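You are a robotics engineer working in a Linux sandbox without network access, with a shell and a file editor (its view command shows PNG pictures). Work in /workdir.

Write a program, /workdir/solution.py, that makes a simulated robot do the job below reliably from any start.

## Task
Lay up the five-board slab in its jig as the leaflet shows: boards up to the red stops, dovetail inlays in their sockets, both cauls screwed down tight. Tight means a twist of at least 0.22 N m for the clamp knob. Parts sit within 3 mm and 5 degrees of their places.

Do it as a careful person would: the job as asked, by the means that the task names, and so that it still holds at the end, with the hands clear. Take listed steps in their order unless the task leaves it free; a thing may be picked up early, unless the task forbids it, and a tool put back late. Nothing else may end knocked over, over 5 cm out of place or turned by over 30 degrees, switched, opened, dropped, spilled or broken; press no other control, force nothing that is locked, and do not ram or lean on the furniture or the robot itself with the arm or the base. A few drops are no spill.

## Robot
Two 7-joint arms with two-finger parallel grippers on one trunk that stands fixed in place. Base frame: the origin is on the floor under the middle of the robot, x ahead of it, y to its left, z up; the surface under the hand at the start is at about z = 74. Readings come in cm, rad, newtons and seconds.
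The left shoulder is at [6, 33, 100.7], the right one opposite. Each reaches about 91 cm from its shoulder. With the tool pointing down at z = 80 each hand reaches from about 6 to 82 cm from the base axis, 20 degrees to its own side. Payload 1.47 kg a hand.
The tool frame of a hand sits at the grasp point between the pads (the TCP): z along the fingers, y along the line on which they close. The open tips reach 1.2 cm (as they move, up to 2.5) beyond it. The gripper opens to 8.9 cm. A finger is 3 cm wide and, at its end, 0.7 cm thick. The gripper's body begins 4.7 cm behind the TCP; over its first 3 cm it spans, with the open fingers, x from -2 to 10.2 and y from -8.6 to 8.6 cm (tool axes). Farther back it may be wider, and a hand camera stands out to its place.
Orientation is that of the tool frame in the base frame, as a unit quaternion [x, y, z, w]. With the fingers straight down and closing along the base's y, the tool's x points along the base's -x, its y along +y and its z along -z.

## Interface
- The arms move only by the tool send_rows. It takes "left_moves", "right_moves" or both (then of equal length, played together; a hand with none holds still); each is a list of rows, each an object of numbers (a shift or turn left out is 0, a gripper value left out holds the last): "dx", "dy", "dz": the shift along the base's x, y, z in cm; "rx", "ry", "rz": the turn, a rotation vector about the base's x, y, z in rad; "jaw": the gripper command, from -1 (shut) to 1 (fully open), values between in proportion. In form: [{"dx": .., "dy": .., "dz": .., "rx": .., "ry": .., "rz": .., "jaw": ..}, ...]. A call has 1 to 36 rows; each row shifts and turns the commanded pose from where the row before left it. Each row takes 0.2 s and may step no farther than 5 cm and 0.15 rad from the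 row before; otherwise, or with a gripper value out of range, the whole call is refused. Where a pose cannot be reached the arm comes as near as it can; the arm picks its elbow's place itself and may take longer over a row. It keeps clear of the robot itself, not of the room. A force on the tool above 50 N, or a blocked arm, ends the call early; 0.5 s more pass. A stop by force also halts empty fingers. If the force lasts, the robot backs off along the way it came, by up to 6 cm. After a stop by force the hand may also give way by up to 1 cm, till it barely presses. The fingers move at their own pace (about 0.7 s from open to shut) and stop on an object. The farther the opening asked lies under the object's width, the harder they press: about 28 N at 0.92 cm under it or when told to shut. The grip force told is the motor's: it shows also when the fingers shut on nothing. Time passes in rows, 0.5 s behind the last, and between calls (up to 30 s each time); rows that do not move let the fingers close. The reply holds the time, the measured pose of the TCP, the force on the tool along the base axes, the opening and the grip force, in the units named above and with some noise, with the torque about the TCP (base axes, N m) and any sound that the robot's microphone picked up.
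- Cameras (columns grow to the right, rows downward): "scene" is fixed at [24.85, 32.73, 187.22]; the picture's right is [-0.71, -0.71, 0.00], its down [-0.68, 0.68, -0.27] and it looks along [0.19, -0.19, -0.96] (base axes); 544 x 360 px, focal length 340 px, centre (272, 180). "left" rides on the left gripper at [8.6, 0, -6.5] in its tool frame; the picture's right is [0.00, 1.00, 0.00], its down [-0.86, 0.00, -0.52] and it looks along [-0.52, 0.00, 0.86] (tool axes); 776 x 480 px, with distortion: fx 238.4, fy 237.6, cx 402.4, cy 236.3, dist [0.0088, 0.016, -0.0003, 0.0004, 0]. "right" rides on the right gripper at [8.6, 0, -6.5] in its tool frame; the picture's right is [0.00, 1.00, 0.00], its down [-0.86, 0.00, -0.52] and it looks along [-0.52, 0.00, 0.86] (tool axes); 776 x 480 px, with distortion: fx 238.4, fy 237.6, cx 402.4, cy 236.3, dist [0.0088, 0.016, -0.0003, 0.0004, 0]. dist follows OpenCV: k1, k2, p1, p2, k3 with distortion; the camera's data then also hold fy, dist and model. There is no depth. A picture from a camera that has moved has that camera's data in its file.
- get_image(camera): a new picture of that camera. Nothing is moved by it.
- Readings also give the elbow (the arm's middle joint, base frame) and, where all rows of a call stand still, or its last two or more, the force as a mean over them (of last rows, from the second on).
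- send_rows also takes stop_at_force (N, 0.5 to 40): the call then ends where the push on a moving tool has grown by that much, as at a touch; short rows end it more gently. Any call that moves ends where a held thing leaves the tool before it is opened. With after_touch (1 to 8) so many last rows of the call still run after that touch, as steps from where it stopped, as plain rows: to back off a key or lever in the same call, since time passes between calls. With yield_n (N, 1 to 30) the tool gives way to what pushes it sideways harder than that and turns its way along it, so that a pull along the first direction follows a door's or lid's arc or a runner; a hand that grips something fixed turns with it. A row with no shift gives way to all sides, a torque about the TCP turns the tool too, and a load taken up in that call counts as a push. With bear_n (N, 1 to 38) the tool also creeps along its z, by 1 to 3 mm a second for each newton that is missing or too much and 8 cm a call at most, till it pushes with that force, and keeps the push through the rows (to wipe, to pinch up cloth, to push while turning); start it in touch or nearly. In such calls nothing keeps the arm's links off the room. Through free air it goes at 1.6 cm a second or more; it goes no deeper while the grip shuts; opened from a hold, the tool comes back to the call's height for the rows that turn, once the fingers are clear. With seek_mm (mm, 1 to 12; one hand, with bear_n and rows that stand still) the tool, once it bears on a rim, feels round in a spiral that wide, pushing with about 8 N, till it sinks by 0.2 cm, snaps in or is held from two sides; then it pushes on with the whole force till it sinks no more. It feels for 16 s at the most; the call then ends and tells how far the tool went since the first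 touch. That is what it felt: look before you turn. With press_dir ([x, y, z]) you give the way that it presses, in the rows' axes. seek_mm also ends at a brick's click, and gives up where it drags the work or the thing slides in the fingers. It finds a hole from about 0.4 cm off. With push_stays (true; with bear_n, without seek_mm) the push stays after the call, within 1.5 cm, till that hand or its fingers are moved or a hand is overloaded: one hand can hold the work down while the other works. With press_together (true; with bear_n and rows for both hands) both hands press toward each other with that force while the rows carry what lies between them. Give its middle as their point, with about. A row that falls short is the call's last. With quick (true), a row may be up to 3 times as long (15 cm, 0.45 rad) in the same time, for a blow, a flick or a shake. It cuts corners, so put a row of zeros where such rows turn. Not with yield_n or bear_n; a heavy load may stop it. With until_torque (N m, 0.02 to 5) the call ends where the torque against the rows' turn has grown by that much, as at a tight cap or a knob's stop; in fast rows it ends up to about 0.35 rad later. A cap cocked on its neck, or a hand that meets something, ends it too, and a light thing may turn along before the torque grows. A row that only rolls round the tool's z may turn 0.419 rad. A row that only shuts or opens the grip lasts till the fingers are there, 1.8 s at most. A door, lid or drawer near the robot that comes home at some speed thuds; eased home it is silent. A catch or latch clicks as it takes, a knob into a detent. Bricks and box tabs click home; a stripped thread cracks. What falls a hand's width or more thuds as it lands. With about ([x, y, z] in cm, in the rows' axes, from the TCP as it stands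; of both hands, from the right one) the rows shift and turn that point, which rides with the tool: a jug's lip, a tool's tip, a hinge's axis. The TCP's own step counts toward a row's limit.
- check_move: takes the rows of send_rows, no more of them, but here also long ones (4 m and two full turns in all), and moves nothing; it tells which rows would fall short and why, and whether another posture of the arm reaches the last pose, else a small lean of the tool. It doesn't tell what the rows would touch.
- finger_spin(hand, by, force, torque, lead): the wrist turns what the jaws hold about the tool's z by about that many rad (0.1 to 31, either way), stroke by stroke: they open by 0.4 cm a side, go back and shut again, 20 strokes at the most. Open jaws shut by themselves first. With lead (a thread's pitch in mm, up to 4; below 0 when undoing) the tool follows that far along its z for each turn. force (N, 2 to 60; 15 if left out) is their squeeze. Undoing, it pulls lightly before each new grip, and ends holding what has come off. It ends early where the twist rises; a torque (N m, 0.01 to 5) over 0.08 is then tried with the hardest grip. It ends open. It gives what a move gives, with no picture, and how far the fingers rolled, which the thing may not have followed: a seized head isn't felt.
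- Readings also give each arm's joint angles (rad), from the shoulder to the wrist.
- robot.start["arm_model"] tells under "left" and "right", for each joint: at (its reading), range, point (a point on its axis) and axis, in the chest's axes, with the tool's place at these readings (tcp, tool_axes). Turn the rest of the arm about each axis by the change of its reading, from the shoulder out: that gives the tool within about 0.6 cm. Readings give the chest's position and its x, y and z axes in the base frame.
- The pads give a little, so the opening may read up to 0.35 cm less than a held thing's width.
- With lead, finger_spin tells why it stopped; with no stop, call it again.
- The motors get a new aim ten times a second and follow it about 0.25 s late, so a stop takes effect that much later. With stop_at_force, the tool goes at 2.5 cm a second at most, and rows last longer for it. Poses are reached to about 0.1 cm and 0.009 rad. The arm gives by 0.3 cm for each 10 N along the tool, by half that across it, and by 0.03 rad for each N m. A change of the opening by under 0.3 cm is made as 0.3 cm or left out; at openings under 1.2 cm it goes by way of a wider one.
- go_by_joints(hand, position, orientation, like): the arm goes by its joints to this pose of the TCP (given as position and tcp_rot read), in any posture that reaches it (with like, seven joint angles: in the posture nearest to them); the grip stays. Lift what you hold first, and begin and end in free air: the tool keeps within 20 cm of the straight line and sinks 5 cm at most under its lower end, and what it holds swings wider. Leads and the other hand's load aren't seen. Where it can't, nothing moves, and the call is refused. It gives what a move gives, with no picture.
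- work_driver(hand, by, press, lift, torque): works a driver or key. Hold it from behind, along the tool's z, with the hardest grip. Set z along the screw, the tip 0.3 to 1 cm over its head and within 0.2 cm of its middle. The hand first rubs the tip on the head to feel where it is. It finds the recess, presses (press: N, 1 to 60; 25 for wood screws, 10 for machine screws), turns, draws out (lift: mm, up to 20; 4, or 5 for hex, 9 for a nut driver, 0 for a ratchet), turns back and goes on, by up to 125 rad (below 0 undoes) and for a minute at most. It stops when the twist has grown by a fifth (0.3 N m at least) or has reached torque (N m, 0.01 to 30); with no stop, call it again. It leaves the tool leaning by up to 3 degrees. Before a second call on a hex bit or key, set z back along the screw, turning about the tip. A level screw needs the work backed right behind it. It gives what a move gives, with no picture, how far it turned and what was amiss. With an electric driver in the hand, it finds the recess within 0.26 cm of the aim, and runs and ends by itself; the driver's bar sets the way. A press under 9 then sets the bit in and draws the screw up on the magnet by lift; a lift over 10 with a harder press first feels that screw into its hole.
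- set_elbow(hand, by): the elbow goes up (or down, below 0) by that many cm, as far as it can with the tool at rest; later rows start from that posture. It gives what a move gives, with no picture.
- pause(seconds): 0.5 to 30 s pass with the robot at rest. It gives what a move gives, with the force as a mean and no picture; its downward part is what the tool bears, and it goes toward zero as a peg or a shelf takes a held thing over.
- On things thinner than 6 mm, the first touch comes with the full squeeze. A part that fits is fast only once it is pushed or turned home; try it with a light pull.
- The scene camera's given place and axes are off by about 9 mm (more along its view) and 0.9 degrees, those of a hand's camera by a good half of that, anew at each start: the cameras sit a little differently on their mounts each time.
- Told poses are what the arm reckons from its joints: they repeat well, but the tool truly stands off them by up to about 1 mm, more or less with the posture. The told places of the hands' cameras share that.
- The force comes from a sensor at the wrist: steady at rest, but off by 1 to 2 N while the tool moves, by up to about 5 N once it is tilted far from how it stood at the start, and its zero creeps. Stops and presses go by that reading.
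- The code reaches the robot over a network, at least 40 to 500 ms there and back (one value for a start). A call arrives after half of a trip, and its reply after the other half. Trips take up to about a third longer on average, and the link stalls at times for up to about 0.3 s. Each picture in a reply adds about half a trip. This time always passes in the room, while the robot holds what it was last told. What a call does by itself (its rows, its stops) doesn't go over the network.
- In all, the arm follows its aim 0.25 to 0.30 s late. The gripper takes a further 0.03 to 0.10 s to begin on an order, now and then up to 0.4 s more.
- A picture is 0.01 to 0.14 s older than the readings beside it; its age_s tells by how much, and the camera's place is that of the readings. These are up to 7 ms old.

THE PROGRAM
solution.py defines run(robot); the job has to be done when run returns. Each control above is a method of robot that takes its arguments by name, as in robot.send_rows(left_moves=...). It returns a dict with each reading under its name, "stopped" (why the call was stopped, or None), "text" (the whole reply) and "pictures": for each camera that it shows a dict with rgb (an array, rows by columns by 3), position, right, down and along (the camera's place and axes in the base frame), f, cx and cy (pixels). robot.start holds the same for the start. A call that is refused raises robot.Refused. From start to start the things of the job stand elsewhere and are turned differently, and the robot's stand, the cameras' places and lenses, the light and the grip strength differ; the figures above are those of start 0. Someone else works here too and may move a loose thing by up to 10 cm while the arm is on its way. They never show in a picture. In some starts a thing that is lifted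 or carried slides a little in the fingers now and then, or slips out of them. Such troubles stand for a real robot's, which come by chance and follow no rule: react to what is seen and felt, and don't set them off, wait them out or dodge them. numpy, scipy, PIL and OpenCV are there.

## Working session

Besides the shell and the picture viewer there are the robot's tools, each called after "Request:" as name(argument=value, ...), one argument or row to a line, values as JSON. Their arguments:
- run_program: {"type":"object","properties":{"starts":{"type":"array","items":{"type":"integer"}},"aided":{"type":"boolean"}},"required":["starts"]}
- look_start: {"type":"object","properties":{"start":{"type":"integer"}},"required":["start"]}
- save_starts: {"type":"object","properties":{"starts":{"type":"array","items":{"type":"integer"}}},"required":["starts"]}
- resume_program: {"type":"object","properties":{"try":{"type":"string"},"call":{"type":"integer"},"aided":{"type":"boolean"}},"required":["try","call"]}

Start 0 reads:
clock: 0.0
left_position: [45.53, 22.79, 104.66]
left_tcp_rot: [0.0, 1.0, -0.001, 0.001]
left_force: [0.0, 0.0, 0.0]
left_wrist_torque: [0.0, 0.0, 0.0]
left_gripper_width: 8.88
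left_gripper_force: 0.0
left_joint angles: [1.234, -0.384, -0.829, 2.056, -0.284, 1.36, -2.637]
left_elbow: [7.11, 41.59, 129.2]
right_position: [36.93, -12.93, 107.3]
right_tcp_rot: [-0.001, 1.0, 0.0, -0.001]
right_force: [0.0, 0.0, 0.0]
right_wrist_torque: [0.0, 0.0, 0.0]
right_gripper_width: 8.88
right_gripper_force: 0.0
right_joint angles: [1.072, -0.41, -0.398, 2.103, -0.157, 1.424, -2.416]
right_elbow: [4.31, -40.3, 129.48]
chest position: [-0.01, 0.0, 100.72]
chest axes: [[1.0, 0.0004, 0.0], [-0.0004, 1.0, 0.0], [0.0, 0.0, 1.0]]
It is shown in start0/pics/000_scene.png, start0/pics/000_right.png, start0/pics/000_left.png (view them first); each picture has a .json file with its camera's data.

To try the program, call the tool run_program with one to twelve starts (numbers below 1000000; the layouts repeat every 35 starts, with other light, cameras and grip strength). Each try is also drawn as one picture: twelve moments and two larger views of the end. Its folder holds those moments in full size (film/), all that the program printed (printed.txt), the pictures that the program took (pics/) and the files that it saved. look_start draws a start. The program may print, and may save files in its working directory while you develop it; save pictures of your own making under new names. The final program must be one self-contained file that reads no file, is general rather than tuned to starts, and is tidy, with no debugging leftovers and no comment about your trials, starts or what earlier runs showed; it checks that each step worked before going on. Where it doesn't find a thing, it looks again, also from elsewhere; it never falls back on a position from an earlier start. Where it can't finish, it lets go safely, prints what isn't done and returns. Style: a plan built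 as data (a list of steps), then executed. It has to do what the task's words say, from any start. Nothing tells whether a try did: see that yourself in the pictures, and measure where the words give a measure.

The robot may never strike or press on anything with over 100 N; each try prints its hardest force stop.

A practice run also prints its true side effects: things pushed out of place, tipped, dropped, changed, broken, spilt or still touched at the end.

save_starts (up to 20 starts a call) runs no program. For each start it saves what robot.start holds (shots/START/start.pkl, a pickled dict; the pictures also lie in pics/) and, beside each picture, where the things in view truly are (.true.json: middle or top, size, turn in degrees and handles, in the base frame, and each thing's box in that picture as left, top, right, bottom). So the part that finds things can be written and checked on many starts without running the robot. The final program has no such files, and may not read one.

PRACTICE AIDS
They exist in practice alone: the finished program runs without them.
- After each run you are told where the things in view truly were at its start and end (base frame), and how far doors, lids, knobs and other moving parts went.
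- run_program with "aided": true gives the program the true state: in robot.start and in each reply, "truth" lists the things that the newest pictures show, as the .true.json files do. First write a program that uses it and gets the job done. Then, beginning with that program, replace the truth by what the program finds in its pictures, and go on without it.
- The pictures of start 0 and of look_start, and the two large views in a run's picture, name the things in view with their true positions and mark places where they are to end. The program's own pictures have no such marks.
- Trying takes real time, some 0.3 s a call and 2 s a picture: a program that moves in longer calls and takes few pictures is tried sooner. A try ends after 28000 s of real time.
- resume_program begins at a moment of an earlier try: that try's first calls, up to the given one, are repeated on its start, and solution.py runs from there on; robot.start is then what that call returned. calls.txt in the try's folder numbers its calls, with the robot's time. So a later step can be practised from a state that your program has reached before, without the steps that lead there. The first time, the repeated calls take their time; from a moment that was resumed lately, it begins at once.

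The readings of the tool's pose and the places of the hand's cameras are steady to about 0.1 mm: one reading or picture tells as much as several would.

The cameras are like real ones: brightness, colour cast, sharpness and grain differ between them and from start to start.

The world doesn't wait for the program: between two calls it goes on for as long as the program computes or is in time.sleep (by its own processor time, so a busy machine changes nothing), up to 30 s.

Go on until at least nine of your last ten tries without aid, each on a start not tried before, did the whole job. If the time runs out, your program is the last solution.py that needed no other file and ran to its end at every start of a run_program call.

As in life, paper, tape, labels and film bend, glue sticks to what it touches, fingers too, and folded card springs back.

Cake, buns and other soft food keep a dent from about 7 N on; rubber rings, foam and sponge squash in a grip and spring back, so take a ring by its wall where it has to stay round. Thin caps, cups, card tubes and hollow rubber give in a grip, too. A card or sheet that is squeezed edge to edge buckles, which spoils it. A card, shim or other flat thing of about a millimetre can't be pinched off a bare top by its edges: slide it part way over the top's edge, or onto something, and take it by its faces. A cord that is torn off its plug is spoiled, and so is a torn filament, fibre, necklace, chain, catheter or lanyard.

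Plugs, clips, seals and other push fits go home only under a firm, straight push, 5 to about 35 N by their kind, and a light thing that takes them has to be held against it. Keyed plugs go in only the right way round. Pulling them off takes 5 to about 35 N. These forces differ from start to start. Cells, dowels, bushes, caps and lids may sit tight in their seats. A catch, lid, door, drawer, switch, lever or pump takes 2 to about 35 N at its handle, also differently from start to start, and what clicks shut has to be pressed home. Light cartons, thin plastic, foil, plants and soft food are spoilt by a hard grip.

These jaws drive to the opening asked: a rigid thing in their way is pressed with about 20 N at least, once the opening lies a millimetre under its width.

```bash
cd /workdir; ls -laR . | head -50; cat start0/pics/*.json
```

```text
.:
total 16
drwxr-xr-x  4 agent agent 4096 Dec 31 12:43 .
drwxr-xr-x 22 root  root  4096 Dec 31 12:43 ..
drwxr-xr-x  2 agent agent 4096 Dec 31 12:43 pics
drwxr-xr-x  3 agent agent 4096 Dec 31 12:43 start0

./pics:
total 8
drwxr-xr-x 2 agent agent 4096 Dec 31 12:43 .
drwxr-xr-x 4 agent agent 4096 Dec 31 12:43 ..

./start0:
total 12
drwxr-xr-x 3 agent agent 4096 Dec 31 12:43 .
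drwxr-xr-x 4 agent agent 4096 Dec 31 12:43 ..
drwxr-xr-x 2 agent agent 4096 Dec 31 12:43 pics

./start0/pics:
total 1388
drwxr-xr-x 2 agent agent   4096 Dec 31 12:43 .
drwxr-xr-x 3 agent agent   4096 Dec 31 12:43 ..
-rw-r--r-- 1 agent agent    272 Jan  1  1970 000_left.json
-rw-r--r-- 1 agent agent 543121 Jan  1  1970 000_left.png
-rw-r--r-- 1 agent agent    271 Jan  1  1970 000_right.json
-rw-r--r-- 1 agent agent 545458 Jan  1  1970 000_right.png
-rw-r--r-- 1 agent agent    197 Jan  1  1970 000_scene.json
-rw-r--r-- 1 agent agent 304236 Jan  1  1970 000_scene.png
{"position": [36.86, 22.87, 111.14], "right": [-0.0028, 1.0, -0.0026], "down": [0.8565, 0.0038, 0.5163], "along": [0.5163, -0.0008, -0.8565], "f": 238.4, "cx": 402.4, "cy": 236.3, "fy": 237.6, "dist": [0.0088, 0.016, -0.0003, 0.0004, 0], "model": "radial", "age_s": 0.081}{"position": [28.33, -12.9, 113.79], "right": [-0.0035, 1.0, -0.0008], "down": [0.8575, 0.0034, 0.5146], "along": [0.5146, 0.0011, -0.8575], "f": 238.4, "cx": 402.4, "cy": 236.3, "fy": 237.6, "dist": [0.0088, 0.016, -0.0003, 0.0004, 0], "model": "radial", "age_s": 0.093}{"position": [24.85, 32.73, 187.22], "right": [-0.7077, -0.7065, 0.0], "down": [-0.6799, 0.6811, -0.2716], "along": [0.1919, -0.1922, -0.9624], "f": 339.5, "cx": 272.0, "cy": 180.0, "age_s": 0.067}
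```

View /workdir/start0/pics/000_scene.png

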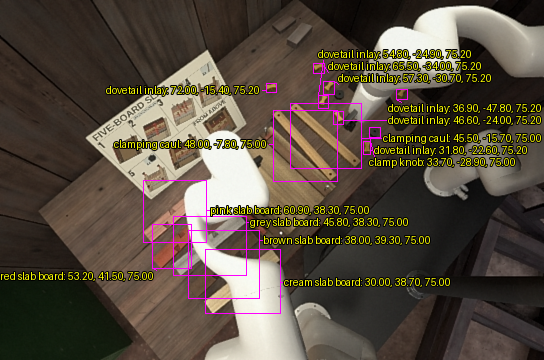

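View /workdir/start0/pics/000_right.png

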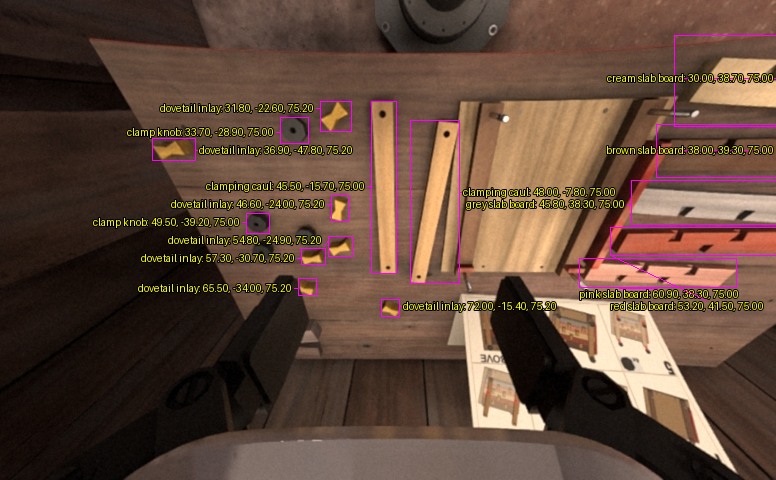

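View /workdir/start0/pics/000_left.png

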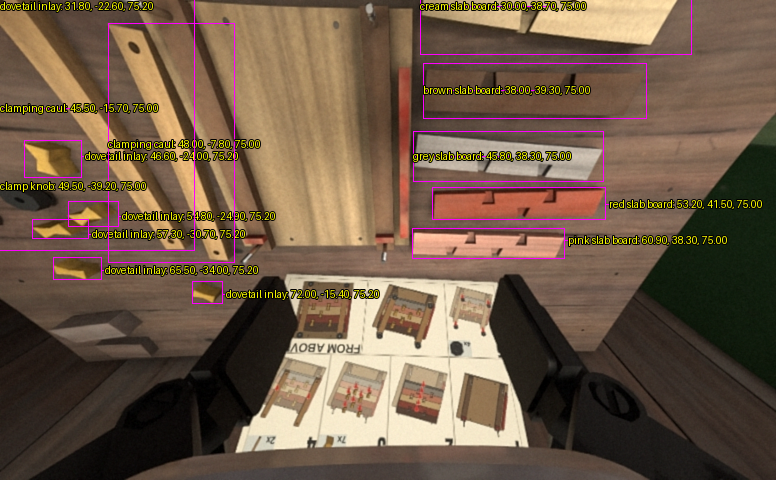

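Request:
save_starts(
  starts=[0,1,2,3,4,5,6,7,8,9,10,11,12,13,14,15,16,17,18,19],
)

```text
shots/0: start.pkl, pics/000_scene.true.json, pics/000_right.true.json, pics/000_left.true.json
shots/1: start.pkl, pics/000_scene.true.json, pics/000_right.true.json, pics/000_left.true.json
shots/2: start.pkl, pics/000_scene.true.json, pics/000_right.true.json, pics/000_left.true.json
shots/3: start.pkl, pics/000_scene.true.json, pics/000_right.true.json, pics/000_left.true.json
shots/4: start.pkl, pics/000_scene.true.json, pics/000_right.true.json, pics/000_left.true.json
shots/5: start.pkl, pics/000_scene.true.json, pics/000_right.true.json, pics/000_left.true.json
shots/6: start.pkl, pics/000_scene.true.json, pics/000_right.true.json, pics/000_left.true.json
shots/7: start.pkl, pics/000_scene.true.json, pics/000_right.true.json, pics/000_left.true.json
shots/8: start.pkl, pics/000_scene.true.json, pics/000_right.true.json, pics/000_left.true.json
shots/9: start.pkl, pics/000_scene.true.json, pics/000_right.true.json, pics/000_left.true.json
shots/10: start.pkl, pics/000_scene.true.json, pics/000_right.true.json, pics/000_left.true.json
shots/11: start.pkl, pics/000_scene.true.json, pics/000_right.true.json, pics/000_left.true.json
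shots/12: start.pkl, pics/000_scene.true.json, pics/000_right.true.json, pics/000_left.true.json
shots/13: start.pkl, pics/000_scene.true.json, pics/000_right.true.json, pics/000_left.true.json
shots/14: start.pkl, pics/000_scene.true.json, pics/000_right.true.json, pics/000_left.true.json
shots/15: start.pkl, pics/000_scene.true.json, pics/000_right.true.json, pics/000_left.true.json
shots/16: start.pkl, pics/000_scene.true.json, pics/000_right.true.json, pics/000_left.true.json
shots/17: start.pkl, pics/000_scene.true.json, pics/000_right.true.json, pics/000_left.true.json
shots/18: start.pkl, pics/000_scene.true.json, pics/000_right.true.json, pics/000_left.true.json
shots/19: start.pkl, pics/000_scene.true.json, pics/000_right.true.json, pics/000_left.true.json
```

```bash
cd /workdir; nproc; free -g; python3 -V; python3 -c "import cv2,numpy,scipy;print(cv2.__version__,numpy.__version__,scipy.__version__)"; pip list 2>/dev/null | head -80
```

```text
2
               total        used        free      shared  buff/cache   available
Mem:               3           0           3           0           0           3
Swap:              0           0           0
Python 3.13.15
4.12.0 2.3.5 1.16.1
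```

```bash
cd /workdir; ls shots/0 shots/0/pics; cat shots/0/pics/000_right.true.json; echo; cat shots/0/pics/000_scene.true.json; python3 -c "
import pickle
d=pickle.load(open('shots/0/start.pkl','rb'))
for k,v in d.items():
    if k!='pictures': print(k,':',v)
for k,v in d['pictures'].items(): print(k,{a:(b if a!='rgb' else b.shape) for a,b in v.items()})
"
```

```text
shots/0:
pics
start.pkl

shots/0/pics:
000_left.json
000_left.png
000_left.true.json
000_right.json
000_right.png
000_right.true.json
000_scene.json
000_scene.png
000_scene.true.json
{"time_s": 0.0, "things": [{"name": "grey slab board", "centre": [45.8, 38.3, 75.0], "size": [26.0, 4.4, 2.0], "yaw": -95.0, "tilt": 0, "foot_top_z": [74.0, 76.0], "box": [631, 180, 820, 224]}, {"name": "dovetail inlay", "centre": [36.9, -47.8, 75.2], "size": [2.0, 3.6, 2.4], "yaw": -168.0, "tilt": 0, "foot_top_z": [74.0, 76.4], "box": [152, 138, 195, 160]}, {"name": "dovetail inlay", "centre": [31.8, -22.6, 75.2], "size": [2.0, 3.6, 2.4], "yaw": -141.0, "tilt": 0, "foot_top_z": [74.0, 76.4], "box": [320, 101, 351, 131]}, {"name": "pink slab board", "centre": [60.9, 38.3, 75.0], "size": [26.0, 4.4, 2.0], "yaw": -93.0, "tilt": 0, "foot_top_z": [74.0, 76.0], "box": [579, 258, 736, 287]}, {"name": "dovetail inlay", "centre": [72.0, -15.4, 75.2], "size": [2.0, 3.6, 2.4], "yaw": -31.0, "tilt": 0, "foot_top_z": [74.0, 76.4], "box": [381, 299, 399, 316]}, {"name": "dovetail inlay", "centre": [65.5, -34.0, 75.2], "size": [2.0, 3.6, 2.4], "yaw": 158.0, "tilt": 0, "foot_top_z": [74.0, 76.4], "box": [298, 278, 316, 295]}, {"name": "cream slab board", "centre": [30.0, 38.7, 75.0], "size": [26.0, 4.4, 2.0], "yaw": -97.0, "tilt": 0, "foot_top_z": [74.0, 76.0], "box": [674, 35, 900, 126]}, {"name": "dovetail inlay", "centre": [54.8, -24.9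, 75.2], "size": [2.0, 3.6, 2.4], "yaw": 22.0, "tilt": 0, "foot_top_z": [74.0, 76.4], "box": [328, 236, 352, 256]}, {"name": "red slab board", "centre": [53.2, 41.5, 75.0], "size": [26.0, 4.4, 2.0], "yaw": 91.0, "tilt": 0, "foot_top_z": [74.0, 76.0], "box": [610, 227, 803, 255]}, {"name": "dovetail inlay", "centre": [57.3, -30.7, 75.2], "size": [2.0, 3.6, 2.4], "yaw": 9.0, "tilt": 0, "foot_top_z": [74.0, 76.4], "box": [301, 248, 325, 264]}, {"name": "dovetail inlay", "centre": [46.6, -24.0, 75.2], "size": [2.0, 3.6, 2.4], "yaw": 69.0, "tilt": 0, "foot_top_z": [74.0, 76.4], "box": [331, 195, 348, 221]}, {"name": "brown slab board", "centre": [38.0, 39.3, 75.0], "size": [26.0, 4.4, 2.0], "yaw": -92.0, "tilt": 0, "foot_top_z": [74.0, 76.0], "box": [656, 124, 886, 177]}, {"name": "clamping caul", "centre": [48.0, -7.8, 75.0], "size": [3.0, 31.2, 2.0], "yaw": -96.0, "tilt": 0, "foot_top_z": [74.0, 76.0], "box": [410, 120, 459, 283]}, {"name": "clamping caul", "centre": [45.5, -15.7, 75.0], "size": [3.0, 31.2, 2.0], "yaw": -90.0, "tilt": 0, "foot_top_z": [74.0, 76.0], "box": [371, 101, 396, 273]}, {"name": "clamp knob", "centre": [33.7, -28.9, 75.0], "size": [3.6, 3.6, 2.1], "yaw": -156.0, "tilt": 0, "foot_top_z": [74.0, 76.1], "box": [280, 117, 308, 143]}, {"name": "clamp knob", "centre": [49.5, -39.2, 75.0], "size": [3.6, 3.6, 2.1], "yaw": 98.0, "tilt": 0, "foot_top_z": [74.0, 76.1], "box": [246, 213, 269, 233]}]}
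{"time_s": 0.0, "things": [{"name": "grey slab board", "centre": [45.8, 38.3, 75.0], "size": [26.0, 4.4, 2.0], "yaw": -95.0, "tilt": 0, "foot_top_z": [74.0, 76.0], "box": [173, 216, 246, 275]}, {"name": "dovetail inlay", "centre": [36.9, -47.8, 75.2], "size": [2.0, 3.6, 2.4], "yaw": -168.0, "tilt": 0, "foot_top_z": [74.0, 76.4], "box": [396, 89, 407, 99]}, {"name": "dovetail inlay", "centre": [31.8, -22.6, 75.2], "size": [2.0, 3.6, 2.4], "yaw": -141.0, "tilt": 0, "foot_top_z": [74.0, 76.4], "box": [363, 141, 370, 154]}, {"name": "pink slab board", "centre": [60.9, 38.3, 75.0], "size": [26.0, 4.4, 2.0], "yaw": -93.0, "tilt": 0, "foot_top_z": [74.0, 76.0], "box": [143, 180, 206, 242]}, {"name": "dovetail inlay", "centre": [72.0, -15.4, 75.2], "size": [2.0, 3.6, 2.4], "yaw": -31.0, "tilt": 0, "foot_top_z": [74.0, 76.4], "box": [266, 83, 276, 92]}, {"name": "dovetail inlay", "centre": [65.5, -34.0, 75.2], "size": [2.0, 3.6, 2.4], "yaw": 158.0, "tilt": 0, "foot_top_z": [74.0, 76.4], "box": [313, 63, 324, 73]}, {"name": "cream slab board", "centre": [30.0, 38.7, 75.0], "size": [26.0, 4.4, 2.0], "yaw": -97.0, "tilt": 0, "foot_top_z": [74.0, 76.0], "box": [205, 249, 280, 313]}, {"name": "dovetail inlay", "centre": [54.8, -24.9, 75.2], "size": [2.0, 3.6, 2.4], "yaw": 22.0, "tilt": 0, "foot_top_z": [74.0, 76.4], "box": [318, 95, 328, 108]}, {"name": "red slab board", "centre": [53.2, 41.5, 75.0], "size": [26.0, 4.4, 2.0], "yaw": 91.0, "tilt": 0, "foot_top_z": [74.0, 76.0], "box": [152, 224, 191, 268]}, {"name": "dovetail inlay", "centre": [57.3, -30.7, 75.2], "size": [2.0, 3.6, 2.4], "yaw": 9.0, "tilt": 0, "foot_top_z": [74.0, 76.4], "box": [323, 81, 334, 94]}, {"name": "dovetail inlay", "centre": [46.6, -24.0, 75.2], "size": [2.0, 3.6, 2.4], "yaw": 69.0, "tilt": 0, "foot_top_z":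 [74.0, 76.4], "box": [333, 111, 343, 124]}, {"name": "brown slab board", "centre": [38.0, 39.3, 75.0], "size": [26.0, 4.4, 2.0], "yaw": -92.0, "tilt": 0, "foot_top_z": [74.0, 76.0], "box": [188, 230, 259, 298]}, {"name": "clamping caul", "centre": [48.0, -7.8, 75.0], "size": [3.0, 31.2, 2.0], "yaw": -96.0, "tilt": 0, "foot_top_z": [74.0, 76.0], "box": [273, 110, 337, 181]}, {"name": "clamping caul", "centre": [45.5, -15.7, 75.0], "size": [3.0, 31.2, 2.0], "yaw": -90.0, "tilt": 0, "foot_top_z": [74.0, 76.0], "box": [290, 103, 361, 168]}, {"name": "clamp knob", "centre": [33.7, -28.9, 75.0], "size": [3.6, 3.6, 2.1], "yaw": -156.0, "tilt": 0, "foot_top_z": [74.0, 76.1], "box": [369, 127, 380, 137]}, {"name": "clamp knob", "centre": [49.5, -39.2, 75.0], "size": [3.6, 3.6, 2.1], "yaw": 98.0, "tilt": 0, "foot_top_z": [74.0, 76.1]}]}stopped : None
text : clock: 0.0
left_position: [45.53, 22.79, 104.66]
left_tcp_rot: [0.0, 1.0, -0.001, 0.001]
left_force: [0.0, 0.0, 0.0]
left_wrist_torque: [0.0, 0.0, 0.0]
left_gripper_width: 8.88
left_gripper_force: 0.0
left_joint angles: [1.234, -0.384, -0.829, 2.056, -0.284, 1.36, -2.637]
left_elbow: [7.11, 41.59, 129.2]
right_position: [36.93, -12.93, 107.3]
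right_tcp_rot: [-0.001, 1.0, 0.0, -0.001]
right_force: [0.0, 0.0, 0.0]
right_wrist_torque: [0.0, 0.0, 0.0]
right_gripper_width: 8.88
right_gripper_force: 0.0
right_joint angles: [1.072, -0.41, -0.398, 2.103, -0.157, 1.424, -2.416]
right_elbow: [4.31, -40.3, 129.48]
chest position: [-0.01, 0.0, 100.72]
chest axes: [[1.0, 0.0004, 0.0], [-0.0004, 1.0, 0.0], [0.0, 0.0, 1.0]]
clock : 0.0
left_position : [45.53, 22.79, 104.66]
left_tcp_rot : [0.0, 1.0, -0.001, 0.001]
left_force : [0.0, 0.0, 0.0]
left_wrist_torque : [0.0, 0.0, 0.0]
left_gripper_width : 8.88
left_gripper_force : 0.0
left_joint angles : [1.234, -0.384, -0.829, 2.056, -0.284, 1.36, -2.637]
left_elbow : [7.11, 41.59, 129.2]
right_position : [36.93, -12.93, 107.3]
right_tcp_rot : [-0.001, 1.0, 0.0, -0.001]
right_force : [0.0, 0.0, 0.0]
right_wrist_torque : [0.0, 0.0, 0.0]
right_gripper_width : 8.88
right_gripper_force : 0.0
right_joint angles : [1.072, -0.41, -0.398, 2.103, -0.157, 1.424, -2.416]
right_elbow : [4.31, -40.3, 129.48]
chest position : [-0.01, 0.0, 100.72]
chest axes : [[1.0, 0.0004, 0.0], [-0.0004, 1.0, 0.0], [0.0, 0.0, 1.0]]
arm_model : {'left': {'at': [1.23465, -0.38485, -0.82903, 2.05617, -0.28519, 1.35909, -2.63702], 'range': [[-3.05433, 3.05433], [-2.02458, 2.05949], [-3.05433, 3.05433], [-0.05236, 3.15905], [-3.05433, 3.05433], [-1.65806, 3.10669], [-3.05433, 3.05433]], 'point': [[6.0, 33.0, 0.0], [6.0, 33.0, 0.0], [2.37, 43.38, 27.16], [7.11, 41.56, 28.49], [38.85, 26.52, 28.63], [38.85, 26.52, 28.63], [45.51, 22.82, 18.95]], 'axis': [[0.0, 0.0, -1.0], [0.9441, 0.3298, 0.0], [0.1238, -0.3544, -0.9269], [0.4125, 0.8679, -0.2767], [-0.856, 0.4732, 0.2082], [0.4835, 0.8754, -0.0015], [-0.001, 0.0023, 1.0]], 'slides': [False, False, False, False, False, False, False], 'tcp': [45.52, 22.79, 3.97], 'tool_axes':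 [[-1.0, 0.0001, -0.001], [0.0001, 1.0, -0.0023], [0.001, -0.0023, -1.0]]}, 'right': {'at': [1.07093, -0.40998, -0.39759, 2.10225, -0.15656, 1.42349, -2.41554], 'range': [[-3.05433, 3.05433], [-2.02458, 2.05949], [-3.05433, 3.05433], [-0.05236, 3.15905], [-3.05433, 3.05433], [-1.65806, 3.10669], [-3.05433, 3.05433]], 'point': [[6.0, -33.0, 0.0], [6.0, -33.0, 0.0], [0.4, -43.25, 26.87], [4.31, -40.33, 28.8], [31.28, -17.98, 31.3], [31.28, -17.98, 31.3], [36.95, -12.93, 21.59]], 'axis': [[0.0, 0.0, 1.0], [-0.8776, 0.4793, 0.0], [-0.1911, -0.3499, 0.9171], [-0.639, 0.7536, 0.1544], [0.7392, 0.6571, -0.148], [-0.6644, 0.7474, 0.0002], [-0.001, -0.0007, -1.0]], 'slides': [False, False, False, False, False, False, False], 'tcp': [36.93, -12.94, 6.61], 'tool_axes': [[-1.0, -0.0006, 0.001], [-0.0006, 1.0, -0.0007], [-0.001, -0.0007, -1.0]]}}
scene {'position': array([ 24.85,  32.73, 187.22]), 'right': array([-0.7077, -0.7065,  0.    ]), 'down': array([-0.6799,  0.6811, -0.2716]), 'along': array([ 0.1919, -0.1922, -0.9624]), 'f': 339.5, 'cx': 272.0, 'cy': 180.0, 'age_s': 0.067, 'rgb': (360, 544, 3)}
right {'position': array([ 28.33, -12.9 , 113.79]), 'right': array([-3.5e-03,  1.0e+00, -8.0e-04]), 'down': array([0.8575, 0.0034, 0.5146]), 'along': array([ 0.5146,  0.0011, -0.8575]), 'f': 238.4, 'cx': 402.4, 'cy': 236.3, 'fy': 237.6, 'dist': array([ 0.0088,  0.016 , -0.0003,  0.0004,  0.    ]), 'model': 'radial', 'age_s': 0.093, 'rgb': (480, 776, 3)}
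left {'position': array([ 36.86,  22.87, 111.14]), 'right': array([-0.0028,  1.    , -0.0026]), 'down': array([0.8565, 0.0038, 0.5163]), 'along': array([ 5.163e-01, -8.000e-04, -8.565e-01]), 'f': 238.4, 'cx': 402.4, 'cy': 236.3, 'fy': 237.6, 'dist': array([ 0.0088,  0.016 , -0.0003,  0.0004,  0.    ]), 'model': 'radial', 'age_s': 0.081, 'rgb': (480, 776, 3)}
```

View /workdir/shots/0/pics/000_scene.png

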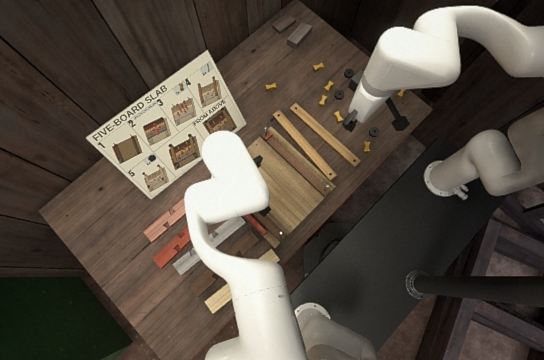

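Request:
save_starts(
  starts=[20,21,22,23,24,25,26,27,28,29,30,31,32,33,34],
)

```text
shots/20: start.pkl, pics/000_scene.true.json, pics/000_right.true.json, pics/000_left.true.json
shots/21: start.pkl, pics/000_scene.true.json, pics/000_right.true.json, pics/000_left.true.json
shots/22: start.pkl, pics/000_scene.true.json, pics/000_right.true.json, pics/000_left.true.json
shots/23: start.pkl, pics/000_scene.true.json, pics/000_right.true.json, pics/000_left.true.json
shots/24: start.pkl, pics/000_scene.true.json, pics/000_right.true.json, pics/000_left.true.json
shots/25: start.pkl, pics/000_scene.true.json, pics/000_right.true.json, pics/000_left.true.json
shots/26: start.pkl, pics/000_scene.true.json, pics/000_right.true.json, pics/000_left.true.json
shots/27: start.pkl, pics/000_scene.true.json, pics/000_right.true.json, pics/000_left.true.json
shots/28: start.pkl, pics/000_scene.true.json, pics/000_right.true.json, pics/000_left.true.json
shots/29: start.pkl, pics/000_scene.true.json, pics/000_right.true.json, pics/000_left.true.json
shots/30: start.pkl, pics/000_scene.true.json, pics/000_right.true.json, pics/000_left.true.json
shots/31: start.pkl, pics/000_scene.true.json, pics/000_right.true.json, pics/000_left.true.json
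shots/32: start.pkl, pics/000_scene.true.json, pics/000_right.true.json, pics/000_left.true.json
shots/33: start.pkl, pics/000_scene.true.json, pics/000_right.true.json, pics/000_left.true.json
shots/34: start.pkl, pics/000_scene.true.json, pics/000_right.true.json, pics/000_left.true.json
```

```bash
cd /workdir; mkdir -p dev view; cat > dev/mont.py <<'E'
import sys,cv2,numpy as np
def mont(files,out,cols=3,scale=1.0,labels=None):
    ims=[cv2.imread(f) if isinstance(f,str) else f for f in files]
    ims=[cv2.resize(i,None,fx=scale,fy=scale,interpolation=cv2.INTER_CUBIC if scale>1 else cv2.INTER_AREA) for i in ims]
    h=max(i.shape[0] for i in ims);w=max(i.shape[1] for i in ims)
    rows=(len(ims)+cols-1)//cols
    M=np.zeros((rows*h,cols*w,3),np.uint8)
    for k,i in enumerate(ims):
        if i.ndim==2: i=cv2.cvtColor(i,cv2.COLOR_GRAY2BGR)
        i=i.copy()
        if labels: cv2.putText(i,str(labels[k]),(3,14),cv2.FONT_HERSHEY_SIMPLEX,0.5,(0,255,255),1)
        M[(k//cols)*h:(k//cols)*h+i.shape[0],(k%cols)*w:(k%cols)*w+i.shape[1]]=i
    cv2.imwrite(out,M)
if __name__=='__main__':
    mont(sys.argv[4:],sys.argv[1],int(sys.argv[2]),float(sys.argv[3]),[f[-40:] for f in sys.argv[4:]])
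E
python3 dev/mont.py view/m.png 3 1.0 shots/{1,2,3,4,5,6,7,8,9}/pics/000_scene.png
```

```text
(no output)
```

View /workdir/view/m.png

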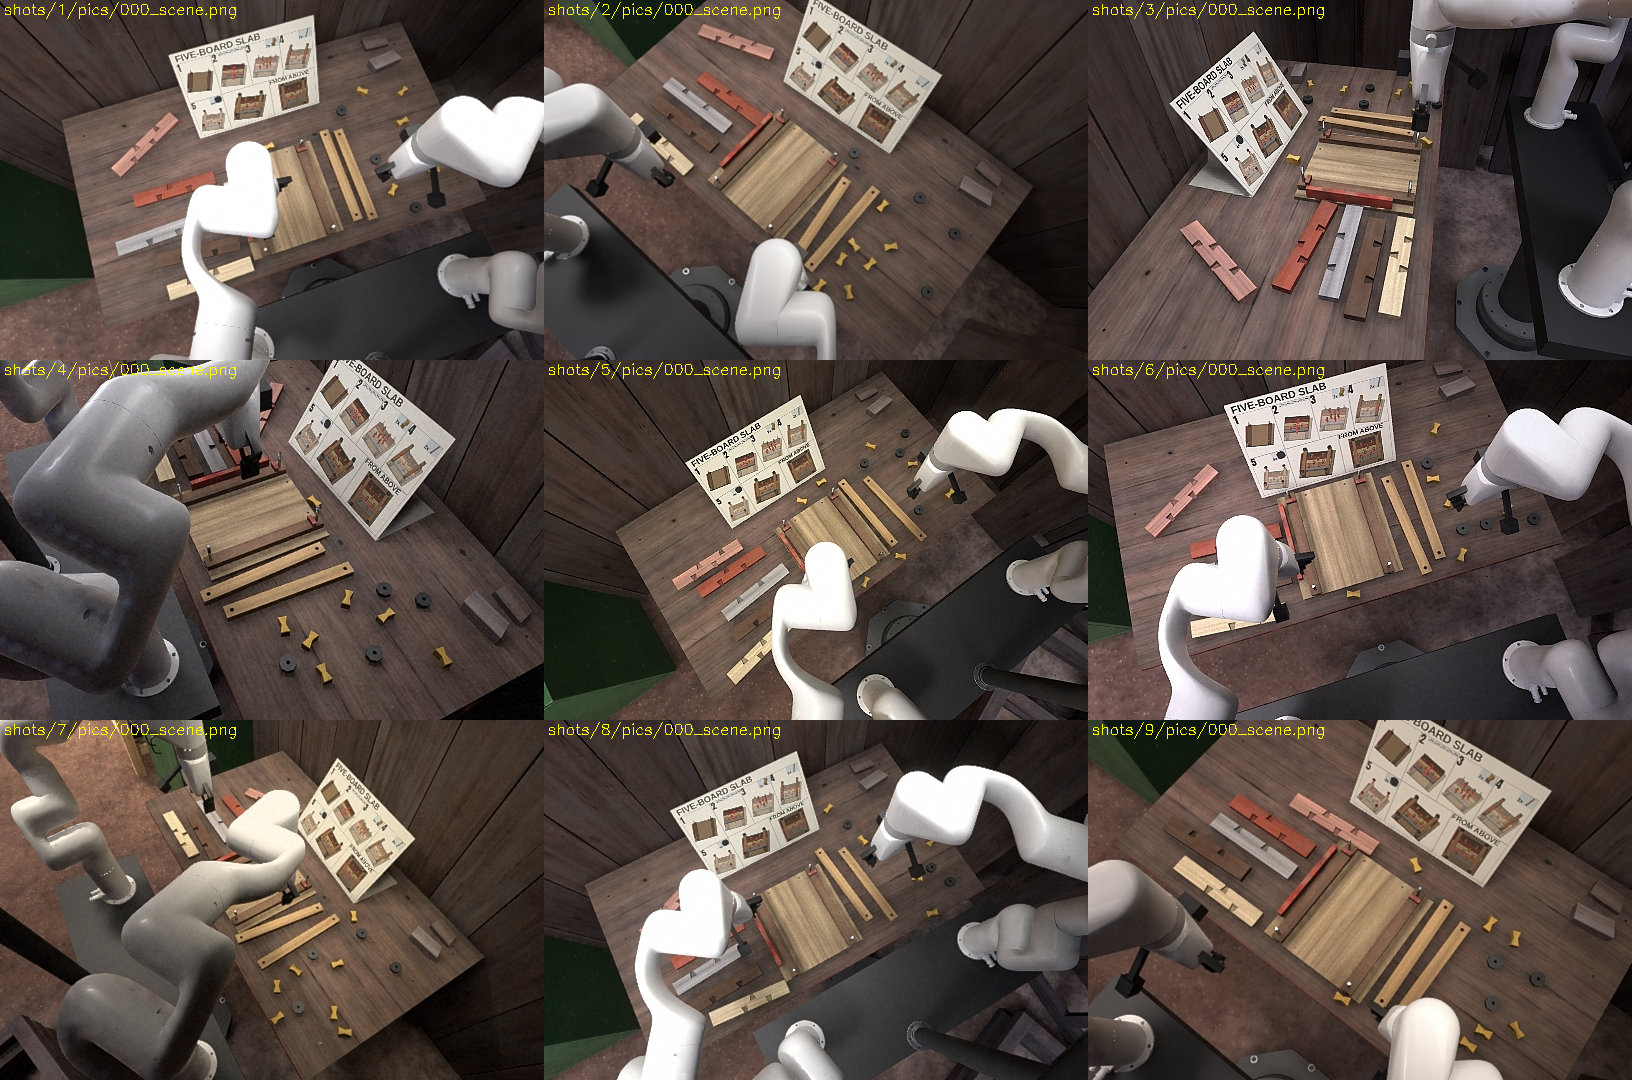

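```bash
cd /workdir; cat > dev/stats.py <<'E'
import json,pickle,numpy as np
from collections import Counter
def truth(s):
    T={}
    for c in ['scene','left','right']:
        for t in json.load(open(f'/workdir/shots/{s}/pics/000_{c}.true.json'))['things']:
            T[(t['name'],tuple(t.get('centre',t.get('top',[]))))]=t
    return list(T.values())
if __name__=='__main__':
  names=Counter()
  for s in range(35):
    T=truth(s)
    d=pickle.load(open(f'shots/{s}/start.pkl','rb'))
    c=Counter(t['name'].split()[-1] for t in T)
    names.update((t['name'],tuple(t['size'])) for t in T)
    print(s,dict(c),'z',set(t['foot_top_z'][0] for t in T),'L',d['left_position'],'R',d['right_position'],d['chest position'], 'f',d['pictures']['left']['f'],d['pictures']['right']['f'])
    print('    ',' '.join(f"{t['name'][:5]}({t['centre'][0]:.0f},{t['centre'][1]:.0f},{t['yaw']:.0f})" for t in sorted(T,key=lambda t:t['name']) if 'board' in t['name'] or 'caul' in t['name']))
  print(names)
E
python3 dev/stats.py
```

```text
0 {'board': 5, 'inlay': 7, 'caul': 2, 'knob': 2} z {74.0} L [45.53, 22.79, 104.66] R [36.93, -12.93, 107.3] [-0.01, 0.0, 100.72] f 238.4 238.4
     brown(38,39,-92) clamp(48,-8,-96) clamp(46,-16,-90) cream(30,39,-97) grey (46,38,-95) pink (61,38,-93) red s(53,42,91)
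1 {'board': 5, 'inlay': 7, 'caul': 2, 'knob': 2} z {74.0} L [41.98, 19.42, 107.03] R [36.78, -13.44, 112.11] [0.01, -0.0, 100.71] f 238.4 238.4
     brown(38,40,-96) clamp(47,-10,-90) clamp(46,-14,-90) cream(29,38,91) grey (46,50,91) pink (76,47,120) red s(59,42,89)
2 {'board': 5, 'inlay': 7, 'caul': 2, 'knob': 2} z {74.0} L [37.52, 11.21, 111.69] R [39.6, -23.96, 104.98] [0.01, 0.03, 100.69] f 238.4 238.4
     brown(53,33,-88) clamp(57,-19,-83) clamp(60,-26,-90) cream(43,34,-91) grey (60,34,-87) pink (85,42,-70) red s(69,28,93)
3 {'board': 5, 'inlay': 7, 'caul': 2, 'knob': 2} z {74.0} L [45.98, 18.68, 104.44] R [40.78, -21.85, 109.24] [-0.01, -0.0, 100.7] f 238.4 238.4
     brown(53,36,-91) clamp(63,-14,85) clamp(61,-21,-92) cream(47,35,-91) grey (60,34,-90) pink (87,42,-34) red s(68,33,81)
4 {'board': 5, 'inlay': 7, 'caul': 2, 'knob': 2} z {74.0} L [43.89, 14.79, 102.99] R [33.0, -21.14, 112.21] [0.0, -0.0, 100.71] f 238.4 238.4
     brown(33,26,-91) clamp(37,-23,-88) clamp(40,-30,-93) cream(26,28,87) grey (40,25,-92) pink (63,32,-132) red s(47,25,89)
5 {'board': 5, 'inlay': 7, 'caul': 2, 'knob': 2} z {74.0} L [41.23, 29.97, 107.69] R [47.92, -10.28, 105.19] [0.0, 0.0, 100.69] f 238.4 238.4
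     brown(48,48,-88) clamp(57,-2,92) clamp(53,-11,-86) cream(39,55,100) grey (56,47,-86) pink (74,55,89) red s(67,50,91)
6 {'board': 5, 'inlay': 7, 'caul': 2, 'knob': 2} z {74.0} L [41.61, 20.2, 106.87] R [44.48, -24.38, 109.81] [-0.0, 0.0, 100.69] f 238.4 238.4
     brown(48,34,-90) clamp(52,-14,-86) clamp(56,-21,-90) cream(40,38,-95) grey (55,34,-92) pink (79,46,-56) red s(62,34,87)
7 {'board': 5, 'inlay': 7, 'caul': 2, 'knob': 2} z {74.0} L [40.58, 22.42, 109.23] R [44.75, -11.81, 104.96] [0.01, 0.0, 100.7] f 238.4 238.4
     brown(43,40,-93) clamp(49,-8,-97) clamp(51,-17,-87) cream(36,46,-90) grey (50,46,-89) pink (76,42,-63) red s(61,42,-87)
8 {'board': 5, 'inlay': 7, 'caul': 2, 'knob': 2} z {74.0} L [41.82, 32.28, 107.23] R [38.13, -8.99, 111.68] [0.0, 0.0, 100.72] f 238.4 238.4
     brown(33,48,-88) clamp(45,-3,96) clamp(41,-11,-84) cream(25,43,-95) grey (41,49,-86) pink (67,52,-68) red s(49,47,93)
9 {'board': 5, 'inlay': 7, 'caul': 2, 'knob': 2} z {74.0} L [33.4, 20.46, 112.2] R [43.36, -15.92, 101.2] [-0.0, 0.01, 100.68] f 238.4 238.4
     brown(53,51,93) clamp(62,-8,-89) clamp(60,-14,-91) cream(46,41,-89) grey (61,42,-89) pink (78,29,93) red s(68,42,91)
10 {'board': 5, 'inlay': 7, 'caul': 2, 'knob': 2} z {74.0} L [44.38, 13.01, 103.89] R [55.87, -31.54, 101.4] [-0.01, 0.02, 100.69] f 238.4 238.4
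     brown(48,36,-88) clamp(52,-21,-90) clamp(55,-26,-91) cream(40,33,-96) grey (56,31,-86) pink (82,33,133) red s(63,32,91)
11 {'board': 5, 'inlay': 7, 'caul': 2, 'knob': 2} z {74.0} L [42.88, 17.33, 104.93] R [36.74, -13.46, 108.06] [0.01, -0.0, 100.7] f 238.4 238.4
     brown(48,32,-91) clamp(54,-17,-93) clamp(54,-27,-81) cream(41,28,-90) grey (56,31,-94) pink (77,35,-102) red s(63,28,91)
12 {'board': 5, 'inlay': 7, 'caul': 2, 'knob': 2} z {74.0} L [42.36, 18.65, 102.31] R [42.51, -18.32, 104.08] [0.0, -0.0, 100.7] f 238.4 238.4
     brown(54,39,-88) clamp(63,-10,-90) clamp(62,-16,-86) cream(45,45,-89) grey (61,42,-91) pink (83,48,-65) red s(68,42,91)
13 {'board': 5, 'inlay': 7, 'caul': 2, 'knob': 2} z {74.0} L [42.05, 19.35, 104.51] R [45.04, -10.64, 103.16] [-0.01, -0.01, 100.7] f 238.4 238.4
     brown(53,46,-91) clamp(61,-3,-96) clamp(60,-16,-96) cream(44,48,-91) grey (60,48,-90) pink (80,28,85) red s(68,59,90)
14 {'board': 5, 'inlay': 7, 'caul': 2, 'knob': 2} z {74.0} L [42.99, 17.07, 106.61] R [38.11, -8.97, 106.85] [-0.0, -0.02, 100.69] f 238.4 238.4
     brown(48,45,-90) clamp(58,-9,-90) clamp(55,-16,-85) cream(41,40,-88) grey (56,41,-88) pink (75,48,-76) red s(63,42,91)
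15 {'board': 5, 'inlay': 7, 'caul': 2, 'knob': 2} z {74.0} L [36.09, 15.2, 110.52] R [41.38, -20.71, 109.11] [0.01, -0.01, 100.69] f 238.4 238.4
     brown(48,31,-94) clamp(74,-6,-179) clamp(54,-26,-92) cream(40,30,-90) grey (56,31,-87) pink (74,28,-98) red s(64,30,90)
16 {'board': 5, 'inlay': 7, 'caul': 2, 'knob': 2} z {74.0} L [40.67, 22.07, 104.12] R [44.06, -14.25, 106.76] [0.01, -0.0, 100.7] f 238.4 238.4
     brown(42,38,-89) clamp(50,-14,-90) clamp(48,-23,-89) cream(35,36,-95) grey (51,38,-88) pink (83,33,-89) red s(60,33,89)
17 {'board': 5, 'inlay': 7, 'caul': 2, 'knob': 2} z {74.0} L [40.35, 22.64, 108.38] R [44.51, -67.38, 101.79] [-0.01, -0.01, 100.71] f 238.4 238.4
     brown(54,40,93) clamp(59,-13,-93) clamp(74,-21,92) cream(45,36,-87) grey (62,36,-87) pink (86,43,84) red s(72,36,-80)
18 {'board': 5, 'inlay': 7, 'caul': 2, 'knob': 2} z {74.0} L [45.13, 27.19, 103.64] R [36.82, -13.39, 107.96] [0.01, 0.0, 100.69] f 238.4 238.4
     brown(53,38,-90) clamp(62,-11,-89) clamp(60,-16,-90) cream(45,44,-85) grey (61,39,-95) pink (80,25,89) red s(72,42,94)
19 {'board': 5, 'inlay': 7, 'caul': 2, 'knob': 2} z {74.0} L [39.23, 24.58, 107.88] R [42.05, -19.34, 104.89] [0.0, -0.01, 100.71] f 238.4 238.4
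     brown(48,35,-91) clamp(58,-12,-92) clamp(58,-19,-94) cream(39,38,-92) grey (56,37,-89) pink (74,41,93) red s(64,36,83)
20 {'board': 5, 'inlay': 7, 'caul': 2, 'knob': 2} z {74.0} L [34.38, 18.77, 110.99] R [37.83, -10.24, 107.2] [0.0, -0.0, 100.69] f 238.4 238.4
     brown(54,46,-90) clamp(65,-6,-91) clamp(60,-11,-90) cream(45,50,-95) grey (61,46,-89) pink (76,49,-96) red s(69,56,-89)
21 {'board': 5, 'inlay': 7, 'caul': 2, 'knob': 2} z {74.0} L [37.22, 12.17, 107.13] R [40.39, -22.53, 109.46] [-0.01, -0.01, 100.7] f 238.4 238.4
     brown(44,32,-93) clamp(48,-18,-92) clamp(49,-24,-94) cream(37,33,-88) grey (52,33,-87) pink (66,30,-85) red s(58,32,91)
22 {'board': 5, 'inlay': 7, 'caul': 2, 'knob': 2} z {74.0} L [42.03, 19.36, 103.58] R [41.0, -21.54, 105.86] [0.01, 0.0, 100.71] f 238.4 238.4
     brown(48,29,-91) clamp(57,-18,-91) clamp(57,-25,-91) cream(41,32,-89) grey (55,33,-87) pink (73,28,-83) red s(63,35,93)
23 {'board': 5, 'inlay': 7, 'caul': 2, 'knob': 2} z {74.0} L [42.6, 18.15, 104.93] R [34.89, -60.76, 109.46] [0.02, 0.01, 100.69] f 238.4 238.4
     brown(54,37,-92) clamp(62,-14,-89) clamp(67,-21,-96) cream(47,42,-87) grey (62,35,-89) pink (81,37,-91) red s(68,36,91)
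24 {'board': 5, 'inlay': 7, 'caul': 2, 'knob': 2} z {74.0} L [45.93, 5.5, 99.16] R [38.73, -25.29, 111.76] [0.0, -0.01, 100.72] f 238.4 238.4
     brown(52,36,-87) clamp(58,-24,-91) clamp(71,-30,-91) cream(44,29,-93) grey (60,25,-88) pink (79,18,103) red s(68,26,91)
25 {'board': 5, 'inlay': 7, 'caul': 2, 'knob': 2} z {74.0} L [44.9, 11.24, 101.63] R [35.32, -16.76, 111.75] [0.02, 0.0, 100.7] f 238.4 238.4
     brown(50,32,-90) clamp(55,-19,-95) clamp(56,-26,-90) cream(42,37,-85) grey (56,29,-90) pink (72,30,-90) red s(64,33,91)
26 {'board': 5, 'inlay': 7, 'caul': 2, 'knob': 2} z {74.0} L [43.15, 16.74, 105.56] R [38.89, -25.04, 108.65] [0.01, -0.02, 100.68] f 238.4 238.4
     brown(34,29,-94) clamp(39,-23,-96) clamp(40,-30,-93) cream(24,25,-90) grey (41,26,-89) pink (60,17,-96) red s(52,29,90)
27 {'board': 5, 'inlay': 7, 'caul': 2, 'knob': 2} z {74.0} L [34.61, 18.3, 112.19] R [43.72, -15.12, 106.34] [-0.0, 0.01, 100.69] f 238.4 238.4
     brown(53,47,-91) clamp(61,-2,-88) clamp(76,-12,-91) cream(44,44,-79) grey (61,45,-85) pink (76,48,-95) red s(69,44,91)
28 {'board': 5, 'inlay': 7, 'caul': 2, 'knob': 2} z {74.0} L [41.13, 21.31, 103.06] R [46.14, -65.51, 109.78] [0.0, -0.02, 100.7] f 238.4 238.4
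     brown(47,43,-91) clamp(53,-9,-87) clamp(56,-16,-90) cream(40,42,-93) grey (56,40,-88) pink (76,31,-92) red s(63,42,91)
29 {'board': 5, 'inlay': 7, 'caul': 2, 'knob': 2} z {74.0} L [39.13, 24.65, 105.81] R [39.45, -55.06, 106.95] [-0.0, -0.02, 100.72] f 238.4 238.4
     brown(53,47,-87) clamp(58,-4,-85) clamp(62,-10,-89) cream(45,45,-85) grey (61,48,-92) pink (80,44,-78) red s(68,45,91)
30 {'board': 5, 'inlay': 7, 'caul': 2, 'knob': 2} z {74.0} L [44.69, 11.99, 102.82] R [40.36, -22.75, 105.69] [0.02, -0.01, 100.69] f 238.4 238.4
     brown(53,38,-92) clamp(61,-14,-94) clamp(65,-22,-88) cream(44,40,-89) grey (61,39,-92) pink (81,37,-85) red s(68,38,85)
31 {'board': 5, 'inlay': 7, 'caul': 2, 'knob': 2} z {74.0} L [35.68, 16.19, 110.07] R [55.36, -33.86, 104.0] [-0.01, 0.02, 100.72] f 238.4 238.4
     brown(43,29,-91) clamp(59,-18,-84) clamp(54,-27,-90) cream(34,30,-86) grey (51,32,-94) pink (74,40,-96) red s(62,30,94)
32 {'board': 5, 'inlay': 7, 'caul': 2, 'knob': 2} z {74.0} L [37.21, 12.17, 111.57] R [38.38, -25.79, 111.03] [-0.01, -0.01, 100.7] f 238.4 238.4
     brown(44,28,-85) clamp(49,-18,-90) clamp(47,-27,-98) cream(34,32,-90) grey (53,32,-80) pink (75,41,-33) red s(69,3,-89)
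33 {'board': 5, 'inlay': 7, 'caul': 2, 'knob': 2} z {74.0} L [33.59, 20.13, 112.13] R [44.49, -12.67, 104.31] [-0.01, -0.0, 100.71] f 238.4 238.4
     brown(48,36,-91) clamp(56,-14,-90) clamp(63,-24,-91) cream(39,36,-88) grey (56,36,-89) pink (71,36,-96) red s(62,34,92)
34 {'board': 5, 'inlay': 7, 'caul': 2, 'knob': 2} z {74.0} L [46.52, 35.16, 103.95] R [50.03, -59.94, 101.85] [0.01, 0.0, 100.71] f 238.4 238.4
     brown(54,50,-93) clamp(64,-2,89) clamp(64,-8,-93) cream(46,43,-90) grey (61,46,-88) pink (85,50,100) red s(68,46,89)
Counter({('dovetail inlay', (2.0, 3.6, 2.4)): 245, ('clamping caul', (3.0, 31.2, 2.0)): 70, ('clamp knob', (3.6, 3.6, 2.1)): 70, ('grey slab board', (26.0, 4.4, 2.0)): 35, ('pink slab board', (26.0, 4.4, 2.0)): 35, ('cream slab board', (26.0, 4.4, 2.0)): 35, ('red slab board', (26.0, 4.4, 2.0)): 35, ('brown slab board', (26.0, 4.4, 2.0)): 35})
```

Request:
look_start(
  start=9,
)

```text
clock: 0.0
left_position: [33.4, 20.46, 112.2]
left_tcp_rot: [-0.001, 1.0, 0.0, 0.0]
left_force: [0.0, 0.0, 0.0]
left_wrist_torque: [0.0, 0.0, 0.0]
left_gripper_width: 8.88
left_gripper_force: 0.1
left_joint angles: [0.977, -0.628, -0.356, 2.108, -0.206, 1.628, -2.466]
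left_elbow: [0.07, 45.01, 127.31]
right_position: [43.36, -15.92, 101.2]
right_tcp_rot: [0.0, 1.0, 0.0, -0.002]
right_force: [0.0, 0.0, 0.0]
right_wrist_torque: [0.0, 0.0, 0.0]
right_gripper_width: 8.88
right_gripper_force: 0.0
right_joint angles: [1.45, -0.375, -0.892, 2.133, -0.302, 1.267, -2.454]
right_elbow: [9.18, -41.1, 129.19]
chest position: [-0.0, 0.01, 100.68]
chest axes: [[1.0, 0.0004, 0.0], [-0.0004, 1.0, 0.0], [0.0, 0.0, 1.0]]
pictures: runs/003_start9/pics/000_scene.png, runs/003_start9/pics/000_right.png, runs/003_start9/pics/000_left.png
```

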